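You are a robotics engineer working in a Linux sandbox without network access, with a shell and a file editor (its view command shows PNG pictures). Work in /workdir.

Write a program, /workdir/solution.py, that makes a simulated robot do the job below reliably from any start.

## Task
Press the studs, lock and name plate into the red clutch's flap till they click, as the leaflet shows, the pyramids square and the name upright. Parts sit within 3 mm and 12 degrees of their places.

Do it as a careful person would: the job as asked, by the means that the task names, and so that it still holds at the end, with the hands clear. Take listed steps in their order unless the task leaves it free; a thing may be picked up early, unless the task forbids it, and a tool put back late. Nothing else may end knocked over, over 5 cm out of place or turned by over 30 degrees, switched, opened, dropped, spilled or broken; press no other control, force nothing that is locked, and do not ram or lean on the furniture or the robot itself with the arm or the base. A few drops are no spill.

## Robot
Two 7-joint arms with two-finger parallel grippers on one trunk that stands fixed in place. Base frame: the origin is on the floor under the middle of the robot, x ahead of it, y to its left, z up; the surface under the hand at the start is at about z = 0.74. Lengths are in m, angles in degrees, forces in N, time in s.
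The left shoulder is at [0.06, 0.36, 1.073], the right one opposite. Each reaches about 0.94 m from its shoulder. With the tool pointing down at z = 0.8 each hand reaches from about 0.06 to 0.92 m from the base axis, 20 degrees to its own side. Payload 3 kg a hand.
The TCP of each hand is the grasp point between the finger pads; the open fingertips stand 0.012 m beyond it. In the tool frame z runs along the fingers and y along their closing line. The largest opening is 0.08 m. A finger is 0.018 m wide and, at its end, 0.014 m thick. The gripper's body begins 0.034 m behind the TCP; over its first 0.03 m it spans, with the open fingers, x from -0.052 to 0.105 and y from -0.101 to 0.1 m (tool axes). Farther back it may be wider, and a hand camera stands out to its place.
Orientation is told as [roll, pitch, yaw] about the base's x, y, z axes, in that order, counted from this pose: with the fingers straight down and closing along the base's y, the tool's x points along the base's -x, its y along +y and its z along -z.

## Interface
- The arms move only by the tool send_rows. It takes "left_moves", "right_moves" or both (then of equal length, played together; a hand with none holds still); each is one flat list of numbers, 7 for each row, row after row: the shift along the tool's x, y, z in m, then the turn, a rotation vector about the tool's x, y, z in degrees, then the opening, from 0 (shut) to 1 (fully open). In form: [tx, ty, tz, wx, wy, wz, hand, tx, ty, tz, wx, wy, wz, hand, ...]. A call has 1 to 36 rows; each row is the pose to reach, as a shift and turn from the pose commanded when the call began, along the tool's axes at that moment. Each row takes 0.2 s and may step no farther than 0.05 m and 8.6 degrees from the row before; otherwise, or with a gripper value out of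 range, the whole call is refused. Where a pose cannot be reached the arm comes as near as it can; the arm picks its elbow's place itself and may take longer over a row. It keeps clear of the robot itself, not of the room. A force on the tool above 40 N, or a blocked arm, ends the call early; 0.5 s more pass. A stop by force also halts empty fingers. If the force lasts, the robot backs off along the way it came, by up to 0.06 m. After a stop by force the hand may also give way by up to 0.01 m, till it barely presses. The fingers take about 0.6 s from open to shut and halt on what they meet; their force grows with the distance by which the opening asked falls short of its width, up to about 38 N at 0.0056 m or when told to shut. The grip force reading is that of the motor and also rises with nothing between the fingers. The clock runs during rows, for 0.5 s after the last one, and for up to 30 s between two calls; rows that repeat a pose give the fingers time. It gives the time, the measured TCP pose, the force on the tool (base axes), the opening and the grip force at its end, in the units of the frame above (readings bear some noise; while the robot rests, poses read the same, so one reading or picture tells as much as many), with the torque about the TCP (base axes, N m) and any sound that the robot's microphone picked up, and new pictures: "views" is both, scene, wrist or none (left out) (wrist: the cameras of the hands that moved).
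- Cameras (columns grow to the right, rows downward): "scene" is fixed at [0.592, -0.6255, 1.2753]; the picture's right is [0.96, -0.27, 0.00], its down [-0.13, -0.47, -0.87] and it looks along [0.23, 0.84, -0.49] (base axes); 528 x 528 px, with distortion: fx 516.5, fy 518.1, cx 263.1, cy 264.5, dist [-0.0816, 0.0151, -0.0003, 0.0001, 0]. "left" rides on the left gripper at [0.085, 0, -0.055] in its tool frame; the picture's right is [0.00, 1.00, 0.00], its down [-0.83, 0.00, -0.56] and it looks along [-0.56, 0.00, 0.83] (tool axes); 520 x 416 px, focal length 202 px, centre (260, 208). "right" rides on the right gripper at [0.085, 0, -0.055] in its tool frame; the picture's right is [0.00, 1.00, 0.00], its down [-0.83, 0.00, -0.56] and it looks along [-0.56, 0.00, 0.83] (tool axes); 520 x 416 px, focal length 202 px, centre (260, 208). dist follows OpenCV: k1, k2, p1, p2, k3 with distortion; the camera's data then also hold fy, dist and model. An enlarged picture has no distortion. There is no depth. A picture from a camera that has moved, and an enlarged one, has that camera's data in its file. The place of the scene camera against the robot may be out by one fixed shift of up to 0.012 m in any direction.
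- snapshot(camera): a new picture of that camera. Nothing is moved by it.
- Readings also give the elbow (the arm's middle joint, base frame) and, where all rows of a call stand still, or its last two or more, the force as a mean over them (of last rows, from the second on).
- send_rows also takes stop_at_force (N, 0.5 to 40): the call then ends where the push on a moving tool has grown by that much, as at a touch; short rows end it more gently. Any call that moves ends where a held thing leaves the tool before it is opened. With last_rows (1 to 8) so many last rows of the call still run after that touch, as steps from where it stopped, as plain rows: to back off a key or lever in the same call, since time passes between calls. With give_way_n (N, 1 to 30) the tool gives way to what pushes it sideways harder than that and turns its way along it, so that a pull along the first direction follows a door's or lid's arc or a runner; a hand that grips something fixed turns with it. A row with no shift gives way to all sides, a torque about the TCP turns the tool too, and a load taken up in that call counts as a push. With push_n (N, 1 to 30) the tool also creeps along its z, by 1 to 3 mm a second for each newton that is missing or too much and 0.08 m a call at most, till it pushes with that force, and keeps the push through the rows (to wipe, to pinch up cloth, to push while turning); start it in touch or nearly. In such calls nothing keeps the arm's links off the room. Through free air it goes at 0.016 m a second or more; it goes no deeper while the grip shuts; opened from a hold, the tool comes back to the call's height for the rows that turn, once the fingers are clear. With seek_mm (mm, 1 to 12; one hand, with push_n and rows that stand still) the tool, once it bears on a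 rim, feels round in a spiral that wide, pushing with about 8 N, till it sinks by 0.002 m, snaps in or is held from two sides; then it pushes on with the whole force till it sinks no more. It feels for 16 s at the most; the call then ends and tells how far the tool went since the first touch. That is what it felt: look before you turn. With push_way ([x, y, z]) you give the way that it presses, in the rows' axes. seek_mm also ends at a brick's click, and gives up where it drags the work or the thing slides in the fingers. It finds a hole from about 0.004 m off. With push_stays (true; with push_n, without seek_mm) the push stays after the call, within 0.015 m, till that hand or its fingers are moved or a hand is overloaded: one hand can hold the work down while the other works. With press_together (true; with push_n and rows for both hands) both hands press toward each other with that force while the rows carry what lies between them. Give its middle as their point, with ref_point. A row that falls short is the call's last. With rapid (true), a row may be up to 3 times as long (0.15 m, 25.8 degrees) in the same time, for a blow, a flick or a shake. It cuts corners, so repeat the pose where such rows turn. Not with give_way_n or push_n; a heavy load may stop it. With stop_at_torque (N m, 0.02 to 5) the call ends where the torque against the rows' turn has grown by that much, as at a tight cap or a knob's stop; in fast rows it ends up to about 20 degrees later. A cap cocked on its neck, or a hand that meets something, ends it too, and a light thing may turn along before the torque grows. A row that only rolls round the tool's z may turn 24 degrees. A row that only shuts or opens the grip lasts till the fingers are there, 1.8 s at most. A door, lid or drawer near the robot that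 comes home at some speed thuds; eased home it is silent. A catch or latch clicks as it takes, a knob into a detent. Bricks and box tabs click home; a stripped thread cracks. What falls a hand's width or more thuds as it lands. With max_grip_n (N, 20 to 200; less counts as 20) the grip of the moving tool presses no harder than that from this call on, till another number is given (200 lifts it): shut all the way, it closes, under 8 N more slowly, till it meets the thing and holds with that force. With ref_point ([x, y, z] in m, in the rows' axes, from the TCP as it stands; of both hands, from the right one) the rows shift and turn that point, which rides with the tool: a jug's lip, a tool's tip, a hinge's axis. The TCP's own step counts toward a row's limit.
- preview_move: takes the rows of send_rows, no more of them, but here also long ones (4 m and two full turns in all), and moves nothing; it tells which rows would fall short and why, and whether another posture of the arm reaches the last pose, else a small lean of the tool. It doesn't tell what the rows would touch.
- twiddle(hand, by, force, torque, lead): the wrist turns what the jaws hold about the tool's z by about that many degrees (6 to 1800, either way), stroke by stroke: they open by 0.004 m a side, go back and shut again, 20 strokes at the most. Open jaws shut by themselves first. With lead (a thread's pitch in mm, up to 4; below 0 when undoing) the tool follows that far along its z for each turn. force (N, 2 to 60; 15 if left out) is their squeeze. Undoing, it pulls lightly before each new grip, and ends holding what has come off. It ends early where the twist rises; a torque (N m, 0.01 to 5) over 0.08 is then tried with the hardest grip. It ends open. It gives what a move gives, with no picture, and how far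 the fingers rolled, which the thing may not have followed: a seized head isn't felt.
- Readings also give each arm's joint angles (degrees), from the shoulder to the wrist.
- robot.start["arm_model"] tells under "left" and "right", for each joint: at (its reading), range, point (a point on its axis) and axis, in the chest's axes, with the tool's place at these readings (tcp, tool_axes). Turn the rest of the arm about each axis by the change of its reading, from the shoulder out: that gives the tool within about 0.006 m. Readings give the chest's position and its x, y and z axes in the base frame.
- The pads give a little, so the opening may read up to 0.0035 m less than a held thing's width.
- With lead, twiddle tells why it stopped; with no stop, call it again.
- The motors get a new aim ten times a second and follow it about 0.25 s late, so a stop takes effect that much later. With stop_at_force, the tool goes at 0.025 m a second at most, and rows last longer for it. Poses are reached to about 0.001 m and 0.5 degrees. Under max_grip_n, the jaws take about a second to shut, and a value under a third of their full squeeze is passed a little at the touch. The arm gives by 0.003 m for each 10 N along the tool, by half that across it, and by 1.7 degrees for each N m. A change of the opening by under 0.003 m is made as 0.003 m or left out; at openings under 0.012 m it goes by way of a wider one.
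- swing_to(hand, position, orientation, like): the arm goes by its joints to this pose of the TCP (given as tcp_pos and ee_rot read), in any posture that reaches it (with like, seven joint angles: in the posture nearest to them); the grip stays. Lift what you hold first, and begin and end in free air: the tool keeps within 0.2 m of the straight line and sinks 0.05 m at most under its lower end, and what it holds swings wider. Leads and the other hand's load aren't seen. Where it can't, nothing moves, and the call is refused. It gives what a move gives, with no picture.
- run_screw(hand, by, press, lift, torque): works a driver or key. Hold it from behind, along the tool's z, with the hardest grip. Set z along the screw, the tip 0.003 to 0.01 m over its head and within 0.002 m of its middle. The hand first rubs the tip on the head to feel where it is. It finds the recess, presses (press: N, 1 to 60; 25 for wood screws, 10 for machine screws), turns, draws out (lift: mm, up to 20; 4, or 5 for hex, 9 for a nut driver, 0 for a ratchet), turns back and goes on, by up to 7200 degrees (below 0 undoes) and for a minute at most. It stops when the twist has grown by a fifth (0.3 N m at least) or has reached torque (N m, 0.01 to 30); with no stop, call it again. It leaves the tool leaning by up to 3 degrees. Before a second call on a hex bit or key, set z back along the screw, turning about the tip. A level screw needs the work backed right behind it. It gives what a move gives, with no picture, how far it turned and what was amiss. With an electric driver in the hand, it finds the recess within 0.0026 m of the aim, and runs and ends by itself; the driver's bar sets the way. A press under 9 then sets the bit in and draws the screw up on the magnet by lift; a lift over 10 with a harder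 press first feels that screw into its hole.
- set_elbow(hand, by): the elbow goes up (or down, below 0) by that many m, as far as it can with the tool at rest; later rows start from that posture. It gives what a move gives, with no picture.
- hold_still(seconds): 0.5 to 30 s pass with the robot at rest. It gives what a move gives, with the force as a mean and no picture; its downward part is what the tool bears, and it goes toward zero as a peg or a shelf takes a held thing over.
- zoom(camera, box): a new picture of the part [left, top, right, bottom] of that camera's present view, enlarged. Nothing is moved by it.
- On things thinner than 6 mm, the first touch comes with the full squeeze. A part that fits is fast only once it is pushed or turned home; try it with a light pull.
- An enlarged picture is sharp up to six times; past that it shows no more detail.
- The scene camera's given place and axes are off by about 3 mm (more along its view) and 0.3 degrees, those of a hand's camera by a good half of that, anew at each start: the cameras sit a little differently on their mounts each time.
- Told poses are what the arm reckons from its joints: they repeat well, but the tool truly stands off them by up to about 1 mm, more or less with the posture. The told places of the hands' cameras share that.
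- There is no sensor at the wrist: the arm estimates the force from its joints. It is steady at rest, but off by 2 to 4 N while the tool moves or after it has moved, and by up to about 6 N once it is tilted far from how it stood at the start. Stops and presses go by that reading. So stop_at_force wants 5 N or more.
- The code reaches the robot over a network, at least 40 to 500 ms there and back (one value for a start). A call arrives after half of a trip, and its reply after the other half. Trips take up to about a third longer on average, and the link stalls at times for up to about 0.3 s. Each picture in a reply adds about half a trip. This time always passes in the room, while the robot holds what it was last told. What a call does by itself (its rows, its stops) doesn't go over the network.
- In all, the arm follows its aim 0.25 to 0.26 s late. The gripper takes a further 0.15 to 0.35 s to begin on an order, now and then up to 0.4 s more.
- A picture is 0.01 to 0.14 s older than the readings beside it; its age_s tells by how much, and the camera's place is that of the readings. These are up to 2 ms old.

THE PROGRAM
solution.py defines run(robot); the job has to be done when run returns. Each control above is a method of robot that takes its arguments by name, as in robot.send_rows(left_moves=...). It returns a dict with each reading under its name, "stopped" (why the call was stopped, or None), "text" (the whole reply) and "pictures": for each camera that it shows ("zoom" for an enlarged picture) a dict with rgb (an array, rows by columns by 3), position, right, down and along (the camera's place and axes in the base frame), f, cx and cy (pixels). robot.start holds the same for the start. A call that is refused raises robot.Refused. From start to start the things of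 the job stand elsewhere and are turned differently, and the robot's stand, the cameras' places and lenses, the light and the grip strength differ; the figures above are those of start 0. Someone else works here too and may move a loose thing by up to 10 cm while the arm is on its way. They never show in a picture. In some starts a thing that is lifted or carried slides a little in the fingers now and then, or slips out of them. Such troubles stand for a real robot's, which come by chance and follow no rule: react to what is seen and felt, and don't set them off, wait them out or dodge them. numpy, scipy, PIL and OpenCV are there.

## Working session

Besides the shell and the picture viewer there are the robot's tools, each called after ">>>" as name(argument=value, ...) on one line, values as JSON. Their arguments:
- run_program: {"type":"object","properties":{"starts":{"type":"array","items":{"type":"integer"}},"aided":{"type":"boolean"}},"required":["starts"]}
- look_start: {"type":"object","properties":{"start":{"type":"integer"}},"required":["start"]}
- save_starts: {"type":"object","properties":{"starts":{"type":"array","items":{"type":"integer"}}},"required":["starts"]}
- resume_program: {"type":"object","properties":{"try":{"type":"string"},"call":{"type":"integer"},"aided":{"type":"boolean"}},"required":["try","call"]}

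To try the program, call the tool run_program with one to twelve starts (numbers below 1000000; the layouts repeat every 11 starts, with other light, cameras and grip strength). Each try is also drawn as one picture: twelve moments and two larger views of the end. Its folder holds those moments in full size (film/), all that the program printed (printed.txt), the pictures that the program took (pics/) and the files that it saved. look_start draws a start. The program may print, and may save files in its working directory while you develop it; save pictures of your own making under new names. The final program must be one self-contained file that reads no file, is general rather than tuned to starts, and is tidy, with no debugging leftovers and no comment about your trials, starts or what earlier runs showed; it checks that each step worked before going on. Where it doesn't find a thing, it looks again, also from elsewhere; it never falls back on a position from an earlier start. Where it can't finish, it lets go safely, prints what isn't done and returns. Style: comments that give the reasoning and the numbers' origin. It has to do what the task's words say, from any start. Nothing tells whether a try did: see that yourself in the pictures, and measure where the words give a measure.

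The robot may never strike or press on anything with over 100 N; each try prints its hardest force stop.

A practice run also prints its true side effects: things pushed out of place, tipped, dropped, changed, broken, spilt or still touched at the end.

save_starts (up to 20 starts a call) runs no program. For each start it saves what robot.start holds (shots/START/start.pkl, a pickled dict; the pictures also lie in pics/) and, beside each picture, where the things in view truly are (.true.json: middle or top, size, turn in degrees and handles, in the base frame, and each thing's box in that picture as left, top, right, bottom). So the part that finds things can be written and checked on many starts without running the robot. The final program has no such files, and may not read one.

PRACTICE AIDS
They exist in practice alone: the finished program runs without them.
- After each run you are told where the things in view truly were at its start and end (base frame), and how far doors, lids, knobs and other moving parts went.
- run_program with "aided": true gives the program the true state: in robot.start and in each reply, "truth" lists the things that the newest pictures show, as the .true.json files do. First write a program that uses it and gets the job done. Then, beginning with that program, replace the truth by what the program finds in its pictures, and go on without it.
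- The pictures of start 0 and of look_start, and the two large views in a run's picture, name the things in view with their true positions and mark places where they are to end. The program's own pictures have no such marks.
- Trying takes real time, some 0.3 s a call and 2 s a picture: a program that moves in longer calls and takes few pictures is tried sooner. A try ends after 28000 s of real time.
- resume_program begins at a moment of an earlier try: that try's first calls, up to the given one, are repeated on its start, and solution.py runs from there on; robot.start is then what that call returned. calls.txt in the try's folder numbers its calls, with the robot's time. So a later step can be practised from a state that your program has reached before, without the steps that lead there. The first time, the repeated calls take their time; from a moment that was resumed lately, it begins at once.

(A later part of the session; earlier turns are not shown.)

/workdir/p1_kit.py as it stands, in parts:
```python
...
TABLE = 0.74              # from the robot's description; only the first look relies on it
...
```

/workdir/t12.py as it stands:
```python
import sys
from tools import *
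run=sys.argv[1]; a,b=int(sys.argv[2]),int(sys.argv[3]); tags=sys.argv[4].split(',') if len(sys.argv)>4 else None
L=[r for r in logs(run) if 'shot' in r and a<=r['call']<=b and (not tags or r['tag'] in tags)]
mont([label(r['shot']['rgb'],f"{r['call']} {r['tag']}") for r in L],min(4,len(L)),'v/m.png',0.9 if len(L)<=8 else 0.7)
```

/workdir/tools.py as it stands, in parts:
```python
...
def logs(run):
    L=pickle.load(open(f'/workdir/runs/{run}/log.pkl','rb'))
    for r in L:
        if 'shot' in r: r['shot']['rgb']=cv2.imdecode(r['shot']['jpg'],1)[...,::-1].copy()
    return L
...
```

```bash
cd /workdir && for s in 3 4 5 6 7; do echo == $s; grep -h -E "lying|laid|gripped|trouble|DROP|press" runs/024_start$s/log.txt | uniq -f2 | sed -E 's/point=\[[^]]*\]//; s/ F=.*//; s/kind=//' | cut -c1-170; done
```

```text
== 3
[29] 60.9 gripped pyramid stud part=[771.4 276.9 765.1]/-0.5 opening=12.9 width=14.0 TRUE-part=[-0.4 -0.9 -1.1] yaw -91.0 tilt 4
[32] 65.7 DROP pyramid stud f=0.6 at=[759.8 143.1 838.3]
[34] 68.5 trouble what=the part slipped out of the left hand
[51] 91.3 lying pyramid stud part=[739.4 147.2 761.2]/161.6  tilt=135.44 fit=1.42 TRUE-part=[-0.7 -0.7 -0.4] yaw -108.0 tilt 137
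[56] 110.0 gripped pyramid stud part=[739.9 146.8 761.2]/163.1 opening=13.3 width=14.2 TRUE-part=[-1.2  0.7 -0.4] yaw -108.0 tilt 137
[59] 120.3 laid at=[ 0.  -0.6  0.2] stopped=True
[72] 136.8 lying pyramid stud part=[580.4 -29.5 746.2]/34.1  tilt=43.39 fit=1.62 TRUE-part=[ 0.2 -0.4 -1. ] yaw 125.0 tilt 43
[78] 154.5 gripped pyramid stud part=[581.7 -29.2 746.2]/34.7 opening=12.9 width=14.0 TRUE-part=[-1.1 -0.8 -1. ] yaw 127.0 tilt 45
[84] 166.0 press moved=[ 0.1  0.5 -3. ] click=True
[91] 175.1 gripped pyramid stud part=[771.  230.5 765.1]/0.3 opening=12.9 width=14.0 TRUE-part=[-0.  -0.5 -1.1] yaw -90.0 tilt 0
[93] 178.2 DROP pyramid stud f=0.0 at=[773.3 230.7 838.2]
[95] 180.7 trouble what=the part slipped out of the left hand
[111] 202.1 lying pyramid stud part=[771.5 230.8 765.9]/-0.1  tilt=0.0 fit=1.77 TRUE-part=[-0.5 -0.8 -1.9] yaw -90.0 tilt 0
[116] 215.2 gripped pyramid stud part=[771.8 230.7 765.9]/-0.5 opening=12.9 width=14.0 TRUE-part=[-0.8 -0.7 -1.9] yaw -90.0 tilt 0
[131] 239.7 gripped pyramid stud part=[ 762.8 -108.1  792.8]/0.5 opening=12.9 width=14.0 TRUE-part=[ 0.2 -0.9 -0.8] yaw -90.0 tilt 0
[137] 249.6 press moved=[ 0.1 -0.4 -2.2] click=True
[146] 263.6 gripped pyramid stud part=[771.6 184.7 765.1]/-0.7 opening=12.9 width=14.0 TRUE-part=[-0.6 -0.7 -1.1] yaw -90.0 tilt 0
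[149] 269.1 DROP pyramid stud f=0.9 at=[762.9 -79.5 837.2]
[151] 271.5 trouble what=the part slipped out of the left hand
[167] 291.5 lying pyramid stud part=[755.7 -63.3 800. ]/110.2  tilt=138.2 fit=1.57 TRUE-part=[-0.1 -0.2 -0.2] yaw 110.0 tilt 137
[172] 309.4 gripped pyramid stud part=[755.3 -63.6 800. ]/109.8 opening=13.3 width=14.07 TRUE-part=[ 0.3  0.1 -0.2] yaw 110.0 tilt 137
[175] 317.9 laid at=[ 0.  -0.4  0.5] stopped=True
[187] 331.6 lying pyramid stud part=[586.9 -30.4 745.7]/142.1  tilt=41.39 fit=1.89 TRUE-part=[-0.6 -0.6 -0.6] yaw -38.0 tilt 43
[193] 351.3 gripped pyramid stud part=[587.4 -30.8 745.7]/142.1 opening=12.9 width=14.0 TRUE-part=[-1.  -0.2 -0.6] yaw -38.0 tilt 42
[199] 365.1 press moved=[-0.1  0.5 -1.7] click=True
[206] 374.9 gripped pyramid stud part=[771.8 139.  765.1]/-0.1 opening=12.9 width=14.0 TRUE-part=[-0.8 -1.  -1.1] yaw -90.0 tilt 0
[209] 379.1 DROP pyramid stud f=0.3 at=[783.8 111.9 837.9]
[211] 381.6 trouble what=the part slipped out of the left hand
[227] 404.3 lying pyramid stud part=[781.2 112.6 759.2]/0.0  tilt=0.0 fit=1.91 TRUE-part=[-1.2 -0.6 -1.2] yaw -90.0 tilt 0
[232] 421.6 gripped pyramid stud part=[780.5 112.5 759.2]/1.3 opening=13.3 width=14.01 TRUE-part=[-0.5 -0.5 -1.2] yaw -89.0 tilt 1
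[235] 429.2 laid at=[ 0.3 -0.5  0. ] stopped=True
[248] 446.1 lying pyramid stud part=[582.8 -29.  747.6]/33.4  tilt=0.0 fit=1.52 TRUE-part=[ 0.2 -1.  -1.6] yaw -147.0 tilt 0
[254] 465.0 gripped pyramid stud part=[584.  -29.4 747.6]/34.0 opening=12.9 width=14.0 TRUE-part=[-1.   0.4 -1.6] yaw -147.0 tilt 1
[260] 476.5 press moved=[ 0.3  0.3 -3.5] click=True
== 4
[29] 58.3 gripped cone stud part=[852.1 151.7 764.3]/0.0 opening=12.3 width=14.0 TRUE-part=[-1.1 -0.7 -0.3] yaw -90.0 tilt 0
[32] 62.5 DROP cone stud f=0.6 at=[817.5  10.  836.6]
[34] 64.9 trouble what=the part slipped out of the left hand
[50] 86.9 lying cone stud part=[816.4  10.7 796.1]/-0.0  tilt=0.0 fit=1.35 TRUE-part=[-0.4 -0.7 -0.1] yaw -90.0 tilt 0
[56] 101.9 gripped cone stud part=[816.4   9.9 796.1]/-0.0 opening=12.5 width=14.0 TRUE-part=[-0.4  0.1 -0.1] yaw -90.0 tilt 3
[62] 110.6 press moved=[-0.2  0.4 -2. ] click=True
[69] 120.0 gripped cone stud part=[851.8 243.3 764.3]/0.0 opening=12.3 width=14.0 TRUE-part=[-1.8 -0.3 -0.3] yaw -89.0 tilt 0
[72] 125.1 DROP cone stud f=0.9 at=[802.2 -63.  837.1]
[74] 127.8 trouble what=the part slipped out of the left hand
[89] 145.1 lying cone stud part=[770.  -77.4 800.1]/-50.6  tilt=122.51 fit=1.04 TRUE-part=[-0.9  0.8 -1.2] yaw -76.0 tilt 124
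[94] 161.0 gripped cone stud part=[771.1 -79.8 800.1]/-50.6 opening=12.3 width=13.89 TRUE-part=[-1.9  3.1 -1.2] yaw -77.0 tilt 124
[97] 168.8 laid at=[0.4 0.7 0.7] stopped=True
[109] 180.7 lying cone stud part=[584.4 -26.1 745.7]/-37.6  tilt=45.1 fit=0.95 TRUE-part=[-1.3  0.6 -1.2] yaw 163.0 tilt 44
[114] 194.4 gripped cone stud part=[586.  -28.5 745.7]/-37.6 opening=12.3 width=14.0 TRUE-part=[-3.   3.1 -0.2] yaw 162.0 tilt 44
[121] 206.3 press moved=[-0.2  0.1 -1.8] click=True
[129] 219.1 gripped cone stud part=[851.5 197.2 764.3]/0.0 opening=12.3 width=14.0 TRUE-part=[-0.5 -0.2 -0.3] yaw -90.0 tilt 0
[132] 222.9 DROP cone stud f=0.03 at=[850.6 190.7 837.2]
[134] 225.4 trouble what=the part slipped out of the left hand
[150] 246.8 lying cone stud part=[847.9 190.7 769.6]/180.0  tilt=0.0 fit=1.16 TRUE-part=[-0.9  0.3  0.4] yaw -90.0 tilt 0
[155] 261.2 gripped cone stud part=[847.4 190.9 769.6]/180.0 opening=12.3 width=14.0 TRUE-part=[-0.4  0.1  0.4] yaw -89.0 tilt 0
[161] 271.3 press moved=[ 0.   0.  -1.6] click=True
== 5
[29] 52.2 gripped name plate part=[ 852.  -253.   764.6]/-0.0 opening=50.6 width=52.0 TRUE-part=[-1.   0.  -0.6] yaw -90.0 tilt 0
[32] 56.7 DROP name plate f=0.6 at=[831.2 -88.2 837. ]
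[34] 59.5 trouble what=the part slipped out of the right hand
[50] 81.8 lying name plate part=[ 829.6 -121.8  757.3]/179.7  tilt=177.01 fit=3.09 TRUE-part=[-0.6 -0.2 -0.8] yaw 90.0 tilt 180
[55] 108.6 gripped name plate part=[ 829.4 -122.   757.3]/-179.4 opening=14.7 width=16.41 TRUE-part=[-0.4  0.  -0.8] yaw 90.0 tilt 180
[58] 117.4 laid at=[ 0.1  0.7 -0.3] stopped=True
[71] 133.4 lying name plate part=[604.5  10.1 745.2]/55.7  tilt=178.37 fit=2.67 TRUE-part=[-0.5 -0.1 -0.7] yaw 146.0 tilt 180
[76] 158.7 gripped name plate part=[604.5  10.1 745.2]/55.7 opening=0.0 width=52.1 TRUE-part=[-76.5   0.9  -0.7] yaw 145.0 tilt 180
[76] 158.7 trouble what=the fingers did not close on the name plate
[90] 174.7 lying name plate part=[528.4  10.8 745.4]/54.9  tilt=178.72 fit=2.69 TRUE-part=[-0.4  0.2 -0.9] yaw 145.0 tilt 180
[95] 197.0 gripped name plate part=[529.3  12.5 745.4]/54.3 opening=50.6 width=51.95 TRUE-part=[-2.3 -1.5 -0.9] yaw 145.0 tilt 180
[98] 205.3 laid at=[ 0.4 -0.3  0.1] stopped=True
[110] 218.2 lying name plate part=[582.4  20.3 747.9]/-142.5  tilt=90.27 fit=1.32 TRUE-part=[0.  0.  0.1] yaw 128.0 tilt 90
[115] 244.0 gripped name plate part=[583.2  20.2 747.9]/-142.5 opening=51.0 width=52.12 TRUE-part=[-0.8  0.1  0.1] yaw 128.0 tilt 90
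[118] 252.6 laid at=[ 0.6 -0.7  0.4] stopped=True
[130] 265.1 lying name plate part=[586.6  24.  745.6]/-142.7  tilt=41.39 fit=2.13 TRUE-part=[-0.4  0.2 -0.3] yaw 127.0 tilt 38
[135] 294.6 gripped name plate part=[586.5  23.9 745.6]/-142.6 opening=50.8 width=52.41 TRUE-part=[-0.3  0.3 -0.3] yaw 127.0 tilt 38
[138] 305.3 laid at=[0.  0.5 0.2] stopped=True
[150] 317.9 lying name plate part=[586.1  23.9 745.4]/37.9  tilt=38.34 fit=2.15 TRUE-part=[-0.8  0.3 -0. ] yaw -52.0 tilt 38
[155] 341.8 gripped name plate part=[586.5  24.7 745.4]/37.4 opening=50.6 width=52.0 TRUE-part=[-1.2 -0.5 -0. ] yaw -52.0 tilt 38
[161] 353.0 press moved=[ 0.5  0.1 -4.4] click=True
[169] 367.3 gripped turn lock part=[ 851.7 -166.9  764.6]/-0.3 opening=40.5 width=42.0 TRUE-part=[-0.7  0.9 -0.6] yaw -90.0 tilt 0
[172] 371.8 DROP turn lock f=0.6 at=[800.7 -49.2 837.8]
[174] 374.8 trouble what=the part slipped out of the right hand
[190] 397.1 lying turn lock part=[799.2 -48.7 797.2]/0.5  tilt=0.0 fit=3.17 TRUE-part=[-0.2 -0.3 -1.2] yaw -90.0 tilt 0
[197] 425.5 gripped turn lock part=[800.2 -49.  797.2]/0.7 opening=40.5 width=42.0 TRUE-part=[-1.2  0.  -1.2] yaw -90.0 tilt 0
[203] 435.2 press moved=[ 0.7  0.  -3.8] click=True
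== 6
[29] 64.0 gripped dome stud part=[771.3 -43.4 764.5]/0.0 opening=13.3 width=15.0 TRUE-part=[-0.3 -0.6 -0.5] yaw -90.0 tilt 0
[32] 68.9 DROP dome stud f=0.1 at=[777.3 -40.8 836.8]
[34] 72.4 trouble what=the part slipped out of the left hand
[49] 94.2 lying dome stud part=[775.8 -39.5 771.7]/-23.9  tilt=0.0 fit=0.72 TRUE-part=[-0.8 -0.5 -1.7] yaw -90.0 tilt 0
[54] 110.3 gripped dome stud part=[775.9 -39.4 771.7]/-23.9 opening=13.3 width=15.0 TRUE-part=[-0.9  0.4 -1.7] yaw -90.0 tilt 1
[60] 122.0 press moved=[ 0.5 -0.2 -3.4] click=True
[68] 138.8 gripped dome stud part=[770.6 -89.9 764.5]/0.0 opening=13.3 width=15.0 TRUE-part=[ 0.4 -0.1 -0.5] yaw -90.0 tilt 0
[71] 144.2 DROP dome stud f=0.3 at=[788.7  -9.9 837.2]
[73] 147.1 trouble what=the part slipped out of the left hand
[88] 168.5 lying dome stud part=[787.4  -9.8 759.7]/180.0  tilt=0.0 fit=0.68 TRUE-part=[-1.4  0.8 -1.7] yaw -90.0 tilt 0
[94] 189.3 gripped dome stud part=[786.7  -9.  759.7]/180.0 opening=13.3 width=15.0 TRUE-part=[-0.7 -0.  -1.7] yaw -90.0 tilt 1
[96] 193.1 trouble what=the part slipped out of the left hand
[111] 214.6 lying dome stud part=[785.7  -9.9 758.8]/0.0  tilt=0.0 fit=0.72 TRUE-part=[-0.7 -0.1 -0.8] yaw -100.0 tilt 0
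[116] 230.3 gripped dome stud part=[785.2  -9.5 758.8]/0.0 opening=13.6 width=15.0 TRUE-part=[-0.2  0.5 -0.8] yaw -101.0 tilt 6
[130] 258.6 gripped dome stud part=[824.8  75.3 792.2]/0.0 opening=13.3 width=15.0 TRUE-part=[ 0.2 -0.3 -0.2] yaw -122.0 tilt 0
[136] 270.0 press moved=[-0.3  0.4 -2. ] click=True
[143] 281.5 gripped dome stud part=[ 771.  -136.4  764.5]/0.0 opening=13.3 width=15.0 TRUE-part=[-0.   0.4 -0.5] yaw -90.0 tilt 0
[146] 286.9 DROP dome stud f=0.6 at=[806.   -4.5 836.3]
[148] 290.1 trouble what=the part slipped out of the left hand
[164] 318.1 lying dome stud part=[817.8  -0.5 759.9]/112.0  tilt=87.69 fit=0.63 TRUE-part=[0.1 0.2 0. ] yaw 21.0 tilt 90
[164] 318.1 trouble what=the fingers can't get at the dome stud
[173] 348.0 gripped dome stud part=[817.6  -2.  759.9]/112.0 opening=1.8 width=15.94 TRUE-part=[ 2.3 12.7  1. ] yaw -28.0 tilt 155
[173] 348.0 trouble what=the fingers did not close on the dome stud
[188] 372.4 lying dome stud part=[818.2  12.6 764.6]/72.3  tilt=162.11 fit=0.77 TRUE-part=[-0.4  0.6 -1.2] yaw -29.0 tilt 161
[188] 372.4 trouble what=the fingers can't get at the dome stud
== 7
[28] 53.2 gripped pyramid stud part=[770.9 326.6 764.4]/0.2 opening=12.9 width=14.0 TRUE-part=[ 0.1  0.4 -0.4] yaw -90.0 tilt 3
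[31] 58.9 DROP pyramid stud f=0.9 at=[765.9 -20.5 837.3]
[33] 61.4 trouble what=the part slipped out of the left hand
[48] 78.5 lying pyramid stud part=[763.6 -18.1 798.1]/0.3  tilt=0.0 fit=2.02 TRUE-part=[-0.6 -0.9 -2.1] yaw -90.0 tilt 0
[54] 93.3 gripped pyramid stud part=[764.  -18.7 798.1]/-0.3 opening=12.7 width=14.0 TRUE-part=[-1.  -0.3 -2.1] yaw -90.0 tilt 0
[60] 102.2 press moved=[-0.1 -0.4 -2.8] click=True
[68] 114.7 gripped pyramid stud part=[771.3 280.2 764.4]/0.0 opening=12.7 width=14.0 TRUE-part=[-0.3 -0.2 -0.4] yaw -90.0 tilt 0
[71] 118.8 DROP pyramid stud f=0.3 at=[767.7 225.2 836.5]
[73] 121.6 trouble what=the part slipped out of the left hand
[87] 136.8 lying pyramid stud part=[669.8 164.5 745.9]/10.5  tilt=42.59 fit=1.92 TRUE-part=[-0.4  0.3 -0.8] yaw -80.0 tilt 43
[92] 151.5 gripped pyramid stud part=[670.5 164.9 745.9]/10.2 opening=13.1 width=14.21 TRUE-part=[-1.2 -0.2 -0.8] yaw -80.0 tilt 43
[95] 159.3 laid at=[ 0.6 -0.4  0.5] stopped=True
[107] 171.6 lying pyramid stud part=[585.   22.6 746.7]/-142.6  tilt=0.0 fit=1.87 TRUE-part=[-0.  -0.6 -0.7] yaw -52.0 tilt 0
[113] 190.3 gripped pyramid stud part=[584.6  22.7 746.7]/-142.9 opening=12.7 width=14.0 TRUE-part=[ 0.4 -0.7 -0.7] yaw -52.0 tilt 0
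[119] 201.1 press moved=[ 0.  -0.1 -2. ] click=True
[127] 213.6 gripped pyramid stud part=[771.8 234.2 764.4]/3.7 opening=12.7 width=14.0 TRUE-part=[ 0.2 -0.2 -0.4] yaw -86.0 tilt 0
[130] 217.6 DROP pyramid stud f=0.03 at=[774.2 234.3 836.7]
[132] 220.3 trouble what=the part slipped out of the left hand
[146] 234.8 lying pyramid stud part=[771.5 234.2 764.8]/94.1  tilt=0.0 fit=1.67 TRUE-part=[-0.5 -0.2 -0.8] yaw -86.0 tilt 0
[151] 249.7 gripped pyramid stud part=[771.6 234.8 764.8]/94.3 opening=12.7 width=14.0 TRUE-part=[-0.6 -0.8 -0.8] yaw -86.0 tilt 0
[157] 259.9 press moved=[ 0.   0.2 -3.3] click=True
[164] 268.4 gripped pyramid stud part=[771.6 188.5 764.4]/-0.5 opening=12.7 width=14.0 TRUE-part=[-0.6  0.5 -0.4] yaw -90.0 tilt 0
[167] 272.8 DROP pyramid stud f=0.9 at=[818.5 108.7 837.3]
[169] 275.3 trouble what=the part slipped out of the left hand
[184] 290.9 lying pyramid stud part=[815.9 108.8 797.2]/179.8  tilt=0.0 fit=1.95 TRUE-part=[ 0.1  0.2 -1.2] yaw -90.0 tilt 0
[189] 307.9 gripped pyramid stud part=[815.9 109.5 797.2]/-179.6 opening=13.1 width=14.05 TRUE-part=[ 0.1 -0.5 -1.2] yaw -90.0 tilt 1
[192] 314.8 laid at=[-0.  -0.6  0.6] stopped=True
[204] 328.1 lying pyramid stud part=[583.8  21.7 746.1]/-143.1  tilt=0.0 fit=1.87 TRUE-part=[ 0.2 -0.7 -0.1] yaw -143.0 tilt 0
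[209] 343.5 gripped pyramid stud part=[584.5  21.8 746.1]/-142.9 opening=12.7 width=14.0 TRUE-part=[-0.5 -0.8 -0.1] yaw -143.0 tilt 0
[215] 354.5 press moved=[ 0.  -0.1 -1.7] click=True
```

```bash
cd /workdir
python3 t12.py 024_start2 127 150 side,top,lying,take,gripped,give
```

```text
(no output)
```

View /workdir/v/m.png

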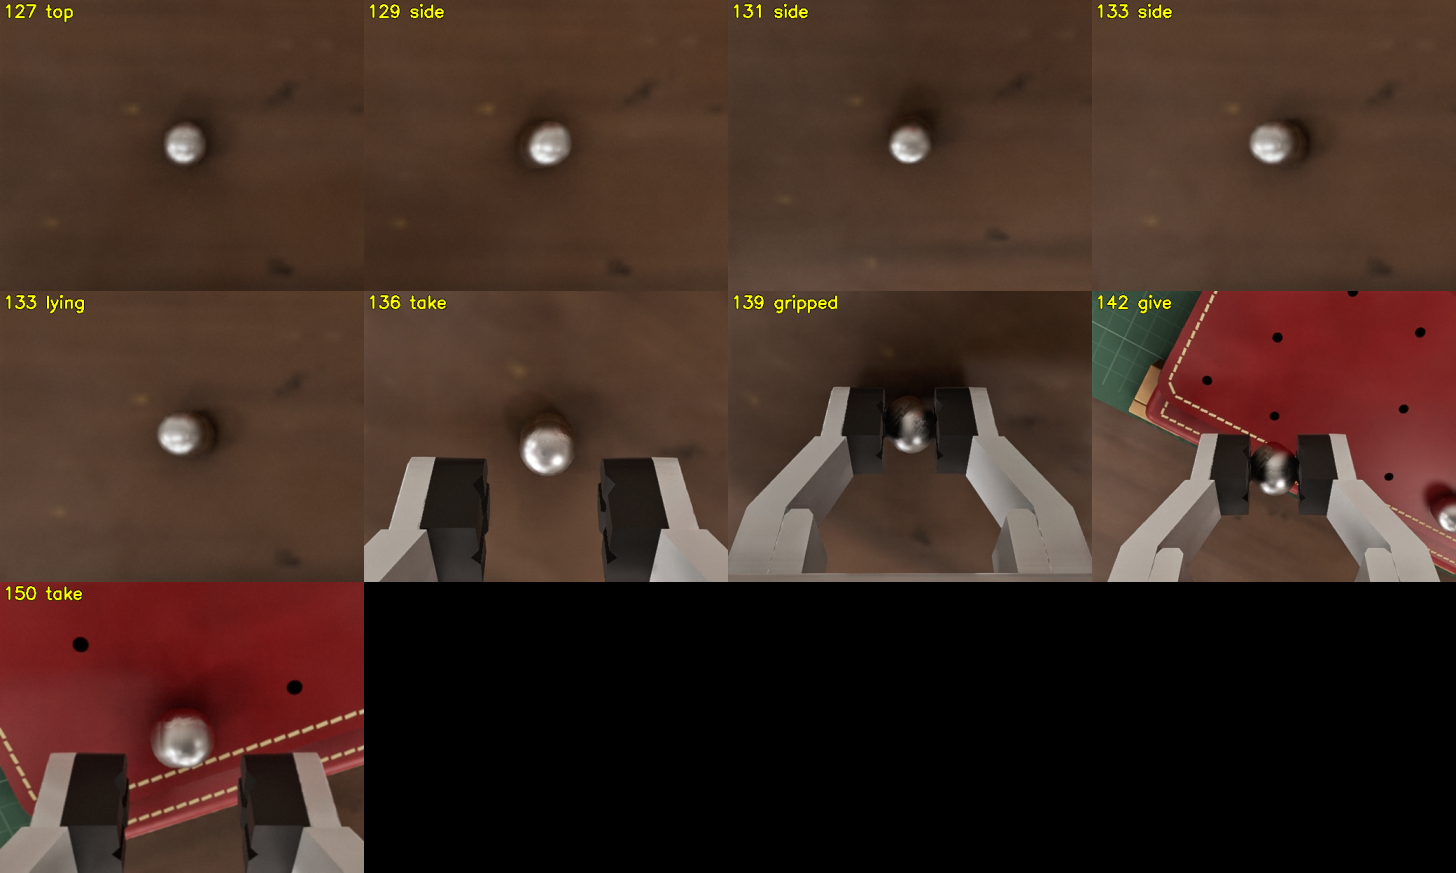

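```bash
cd /workdir && sed -n 116,124p runs/024_start2/calls.txt | cut -c1-260; cat > solution.py <<'E'
import numpy as np
def run(robot):
    s=robot.start
    hand=min(("left","right"),key=lambda h:s[h+"_tcp_pos"][2])
    def show(tag,r):
        t=robot.snapshot(camera=hand)["truth"]
        p=np.array(r[hand+"_tcp_pos"])
        t=min([x for x in t if "stud" in x["name"]],key=lambda x:np.linalg.norm(np.array(x["centre"])-p))
        print(tag,p,r[hand+"_ee_rot"],r[hand+"_opening"],r[hand+"_contact_force"],{k:t[k] for k in ("name","centre","foot_top_z","tilt","yaw","size") if k in t})
    show("start",s)
    o=s[hand+"_opening"]
    for d in (0.004,0.008,0.015):
        r=robot.send_rows(**{hand+"_moves":[0,0,0,0,0,0,(o+d)/0.08]})
        show("open",r)
    r=robot.hold_still(seconds=2); show("still",r)
E
```

```text
116 213.8 s send_rows
117 213.9 s zoom
118 215.4 s send_rows
119 222.7 s send_rows
120 224.7 s send_rows
121 225.7 s send_rows
122 227.1 s send_rows
123 231.1 s send_rows
124 234.1 s send_rows
```

>>> resume_program(try="024_start2", call=120, aided=true)

```text
start 2: the program ran to its end; ended at 232 s after 9 calls; force stops 0; side effects: none; picture: runs/025_start2/film.png
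truly, at the start (base frame, m): pyramid stud middle [0.771, 0.326, 0.767], turned -90.0 degrees; pyramid stud middle [0.771, 0.28, 0.767], turned -90.0 degrees; pyramid stud middle [0.771, 0.234, 0.767], turned -90.0 degrees; pyramid stud middle [0.771, 0.188, 0.767], turned -90.0 degrees; dome stud middle [0.771, -0.144, 0.767], turned -90.0 degrees; dome stud middle [0.771, -0.19, 0.767], turned -90.0 degrees; dome stud middle [0.771, -0.236, 0.767], turned -90.0 degrees; dome stud middle [0.771, -0.282, 0.767], turned -90.0 degrees; cone stud middle [0.851, 0.293, 0.768], turned -90.0 degrees; cone stud middle [0.851, 0.247, 0.768], turned -90.0 degrees; cone stud middle [0.851, 0.201, 0.768], turned -90.0 degrees; turn lock middle [0.851, -0.167, 0.77], turned -90.0 degrees; name plate middle [0.851, -0.253, 0.764], turned -90.0 degrees
truly, at the end (base frame, m): pyramid stud middle [0.771, 0.326, 0.767], turned -90.0 degrees; pyramid stud middle [0.771, 0.234, 0.767], turned -90.0 degrees; pyramid stud middle [0.771, 0.188, 0.767], turned -90.0 degrees; dome stud middle [0.771, -0.144, 0.767], turned -90.0 degrees; dome stud middle [0.771, -0.19, 0.767], turned -90.0 degrees; dome stud middle [0.763, -0.025, 0.793], turned -69.0 degrees; dome stud middle [0.585, 0.022, 0.749], turned -144.0 degrees; cone stud middle [0.851, 0.293, 0.768], turned -90.0 degrees; cone stud middle [0.851, 0.247, 0.768], turned -90.0 degrees; cone stud middle [0.851, 0.201, 0.768], turned -90.0 degrees; turn lock middle [0.851, -0.167, 0.77], turned -90.0 degrees; name plate middle [0.851, -0.253, 0.764], turned -90.0 degrees; box clutch middle [0.786, 0.022, 0.771], turned -90.0 degrees; clutch board middle [0.826, 0.022, 0.752], turned -90.0 degrees
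start [0.5933 0.0168 0.7551] [0.1, -31.9, 146.1] 0.0138 [-1.2, 0.6, 0.0] {'name': 'dome stud', 'centre': [0.584, 0.023, 0.752], 'foot_top_z': [0.743, 0.762], 'tilt': 6, 'yaw': -143.0, 'size': [0.015, 0.015, 0.017]}
open [0.5933 0.0168 0.7551] [0.1, -31.9, 146.1] 0.0177 [-1.3, 0.8, -0.2] {'name': 'dome stud', 'centre': [0.585, 0.022, 0.749], 'foot_top_z': [0.74, 0.757], 'tilt': 0, 'yaw': -144.0, 'size': [0.015, 0.015, 0.017]}
open [0.5933 0.0168 0.7551] [0.1, -31.9, 146.1] 0.0218 [-1.4, 0.8, -0.2] {'name': 'dome stud', 'centre': [0.585, 0.022, 0.749], 'foot_top_z': [0.74, 0.757], 'tilt': 0, 'yaw': -144.0, 'size': [0.015, 0.015, 0.017]}
open [0.5933 0.0168 0.7551] [0.1, -31.9, 146.1] 0.0289 [-1.4, 0.8, 0.0] {'name': 'dome stud', 'centre': [0.585, 0.022, 0.749], 'foot_top_z': [0.74, 0.757], 'tilt': 0, 'yaw': -144.0, 'size': [0.015, 0.015, 0.017]}
still [0.5933 0.0168 0.7551] [0.1, -31.9, 146.1] 0.0289 [-1.5, 0.8, 0.1] {'name': 'dome stud', 'centre': [0.585, 0.022, 0.749], 'foot_top_z': [0.74, 0.757], 'tilt': 0, 'yaw': -144.0, 'size': [0.015, 0.015, 0.017]}
```

>>> resume_program(try="024_start0", call=134, aided=true)

```text
start 0: the program ran to its end; ended at 300 s after 9 calls; force stops 0; side effects: none; picture: runs/026_start0/film.png
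truly, at the start (base frame, m): pyramid stud middle [0.771, 0.426, 0.767], turned -90.0 degrees; pyramid stud middle [0.771, 0.38, 0.767], turned -90.0 degrees; pyramid stud middle [0.771, 0.334, 0.767], turned -90.0 degrees; pyramid stud middle [0.771, 0.288, 0.767], turned -90.0 degrees; dome stud middle [0.771, -0.044, 0.767], turned -90.0 degrees; dome stud middle [0.771, -0.09, 0.767], turned -90.0 degrees; dome stud middle [0.771, -0.136, 0.767], turned -90.0 degrees; dome stud middle [0.771, -0.182, 0.767], turned -90.0 degrees; cone stud middle [0.851, 0.393, 0.768], turned -90.0 degrees; cone stud middle [0.851, 0.347, 0.768], turned -90.0 degrees; cone stud middle [0.851, 0.301, 0.768], turned -90.0 degrees; turn lock middle [0.851, -0.067, 0.77], turned -90.0 degrees; name plate middle [0.851, -0.153, 0.764], turned -90.0 degrees; box clutch middle [0.786, 0.122, 0.771], turned -90.0 degrees; clutch board middle [0.826, 0.122, 0.752], turned -90.0 degrees
truly, at the end (base frame, m): pyramid stud middle [0.771, 0.426, 0.767], turned -90.0 degrees; pyramid stud middle [0.771, 0.38, 0.767], turned -90.0 degrees; pyramid stud middle [0.771, 0.334, 0.767], turned -90.0 degrees; pyramid stud middle [0.771, 0.288, 0.767], turned -90.0 degrees; dome stud middle [0.771, -0.044, 0.767], turned -90.0 degrees; dome stud middle [0.771, -0.09, 0.767], turned -90.0 degrees; dome stud middle [0.771, -0.136, 0.767], turned -90.0 degrees; dome stud middle [0.771, -0.182, 0.767], turned -90.0 degrees; cone stud middle [0.851, 0.393, 0.768], turned -90.0 degrees; cone stud middle [0.577, 0.112, 0.747], turned -105.0 degrees; cone stud middle [0.795, 0.059, 0.794], turned -116.0 degrees; turn lock middle [0.851, -0.067, 0.77], turned -90.0 degrees; name plate middle [0.851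, -0.153, 0.764], turned -90.0 degrees; box clutch middle [0.786, 0.122, 0.771], turned -90.0 degrees; clutch board middle [0.826, 0.122, 0.752], turned -90.0 degrees
start [0.5909 0.1277 0.7556] [0.2, -32.1, -134.7] 0.0124 [-1.7, -1.4, 1.1] {'name': 'cone stud', 'centre': [0.584, 0.121, 0.752], 'foot_top_z': [0.739, 0.765], 'tilt': 40, 'yaw': 32.0, 'size': [0.014, 0.014, 0.019]}
open [0.5909 0.1276 0.7556] [0.2, -32.1, -134.7] 0.0165 [-2.0, -1.3, 0.7] {'name': 'cone stud', 'centre': [0.577, 0.112, 0.747], 'foot_top_z': [0.734, 0.759], 'tilt': 124, 'yaw': -105.0, 'size': [0.014, 0.014, 0.019]}
open [0.5909 0.1276 0.7556] [0.2, -32.1, -134.7] 0.0205 [-1.7, -1.1, 0.1] {'name': 'cone stud', 'centre': [0.577, 0.112, 0.747], 'foot_top_z': [0.734, 0.759], 'tilt': 124, 'yaw': -105.0, 'size': [0.014, 0.014, 0.019]}
open [0.5909 0.1276 0.7556] [0.2, -32.1, -134.7] 0.0273 [-1.2, -0.6, 0.5] {'name': 'cone stud', 'centre': [0.577, 0.112, 0.747], 'foot_top_z': [0.734, 0.759], 'tilt': 124, 'yaw': -105.0, 'size': [0.014, 0.014, 0.019]}
still [0.5909 0.1276 0.7556] [0.2, -32.1, -134.7] 0.0273 [-1.3, -0.6, 0.6] {'name': 'cone stud', 'centre': [0.577, 0.112, 0.747], 'foot_top_z': [0.734, 0.759], 'tilt': 124, 'yaw': -105.0, 'size': [0.014, 0.014, 0.019]}
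```

```bash
cd /workdir && python3 - <<'E'
from tools import *
for r in logs('024_start2'):
    if 'truth' in r and (120<=r['call']<=142 or 259<=r['call']<=281):
        for t in r['truth']:
            if t['name']=='dome stud' and (t['centre'][0]<.7 or t['centre'][2]>.8): print(r['call'],r['time'],r['tag'],t['centre'],t['foot_top_z'],t['tilt'],t['yaw'])
E
```

```text
125 234.1 search [0.585, 0.022, 0.743] [0.734, 0.751] 0 -144.0
127 235.3 top [0.585, 0.022, 0.743] [0.734, 0.751] 0 -144.0
129 236.9 side [0.585, 0.022, 0.743] [0.734, 0.751] 0 -144.0
131 238.8 side [0.585, 0.022, 0.743] [0.734, 0.751] 0 -144.0
133 240.8 side [0.585, 0.022, 0.743] [0.734, 0.751] 0 -144.0
133 240.8 lying [0.585, 0.022, 0.743] [0.734, 0.751] 0 -144.0
136 256.6 take [0.585, 0.022, 0.743] [0.734, 0.751] 0 -144.0
139 260.6 gripped [0.584, 0.024, 0.748] [0.736, 0.759] 33 -144.0
142 264.6 give [0.762, 0.069, 0.827] [0.815, 0.838] 33 -148.0
263 495.6 search [0.583, 0.022, 0.743] [0.734, 0.751] 0 -139.0
265 496.9 top [0.583, 0.022, 0.743] [0.734, 0.751] 0 -139.0
267 498.5 side [0.583, 0.022, 0.743] [0.734, 0.751] 0 -139.0
269 500.4 side [0.583, 0.022, 0.743] [0.734, 0.751] 0 -139.0
271 502.6 side [0.583, 0.022, 0.743] [0.734, 0.751] 0 -139.0
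271 502.6 lying [0.583, 0.022, 0.743] [0.734, 0.751] 0 -139.0
274 518.9 take [0.583, 0.022, 0.743] [0.734, 0.751] 0 -139.0
277 522.4 gripped [0.583, 0.023, 0.748] [0.737, 0.76] 22 -137.0
281 527.2 give [0.761, 0.07, 0.828] [0.816, 0.839] 22 -141.0
```

```bash
cd /workdir
cat > solution.py <<'E'
import numpy as np
def run(robot):
    s=robot.start
    hand=min(("left","right"),key=lambda h:s[h+"_tcp_pos"][2])
    def show(tag,r):
        t=robot.snapshot(camera=hand)["truth"]
        p=np.array(r[hand+"_tcp_pos"])
        t=min([x for x in t if "stud" in x["name"]],key=lambda x:np.linalg.norm(np.array(x["centre"])-p))
        print(tag,p,r[hand+"_ee_rot"],r[hand+"_opening"],{k:t[k] for k in ("centre","tilt","yaw") if k in t})
    o=s[hand+"_opening"]
    r=robot.send_rows(**{hand+"_moves":[0,0,0,0,7,0,0]*2}); show("turned",r)
    r=robot.send_rows(**{hand+"_moves":[0,0,0,0,0,0,(o+0.015)/0.08]}); show("open",r)
    r=robot.hold_still(seconds=2); show("still",r)
E
```

```text
(no output)
```

>>> resume_program(try="024_start0", call=134, aided=true)

```text
start 0: the program ran to its end; ended at 296 s after 6 calls; force stops 0; side effects: clutch cone1 is still touched; picture: runs/027_start0/film.png
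truly, at the start (base frame, m): pyramid stud middle [0.771, 0.426, 0.767], turned -90.0 degrees; pyramid stud middle [0.771, 0.38, 0.767], turned -90.0 degrees; pyramid stud middle [0.771, 0.334, 0.767], turned -90.0 degrees; pyramid stud middle [0.771, 0.288, 0.767], turned -90.0 degrees; dome stud middle [0.771, -0.044, 0.767], turned -90.0 degrees; dome stud middle [0.771, -0.09, 0.767], turned -90.0 degrees; dome stud middle [0.771, -0.136, 0.767], turned -90.0 degrees; dome stud middle [0.771, -0.182, 0.767], turned -90.0 degrees; cone stud middle [0.851, 0.393, 0.768], turned -90.0 degrees; cone stud middle [0.851, 0.347, 0.768], turned -90.0 degrees; cone stud middle [0.851, 0.301, 0.768], turned -90.0 degrees; turn lock middle [0.851, -0.067, 0.77], turned -90.0 degrees; name plate middle [0.851, -0.153, 0.764], turned -90.0 degrees; box clutch middle [0.786, 0.122, 0.771], turned -90.0 degrees; clutch board middle [0.826, 0.122, 0.752], turned -90.0 degrees
truly, at the end (base frame, m): pyramid stud middle [0.771, 0.426, 0.767], turned -90.0 degrees; pyramid stud middle [0.771, 0.38, 0.767], turned -90.0 degrees; pyramid stud middle [0.771, 0.334, 0.767], turned -90.0 degrees; pyramid stud middle [0.771, 0.288, 0.767], turned -90.0 degrees; dome stud middle [0.771, -0.044, 0.767], turned -90.0 degrees; dome stud middle [0.771, -0.09, 0.767], turned -90.0 degrees; dome stud middle [0.771, -0.136, 0.767], turned -90.0 degrees; dome stud middle [0.771, -0.182, 0.767], turned -90.0 degrees; cone stud middle [0.851, 0.393, 0.768], turned -90.0 degrees; cone stud middle [0.592, 0.12, 0.748], turned 12.0 degrees; cone stud middle [0.795, 0.059, 0.794], turned -116.0 degrees; turn lock middle [0.851, -0.067, 0.77], turned -90.0 degrees; name plate middle [0.851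, -0.153, 0.764], turned -90.0 degrees; box clutch middle [0.786, 0.122, 0.771], turned -90.0 degrees; clutch board middle [0.826, 0.122, 0.752], turned -90.0 degrees
turned [0.5907 0.1273 0.7557] [0.3, -25.0, -134.7] 0.0124 {'centre': [0.584, 0.121, 0.751], 'tilt': 47, 'yaw': 31.0}
open [0.5906 0.1273 0.7557] [0.3, -25.1, -134.7] 0.0273 {'centre': [0.592, 0.12, 0.748], 'tilt': 43, 'yaw': 12.0}
still [0.5907 0.1273 0.7557] [0.3, -25.1, -134.7] 0.0273 {'centre': [0.592, 0.12, 0.748], 'tilt': 43, 'yaw': 12.0}
```

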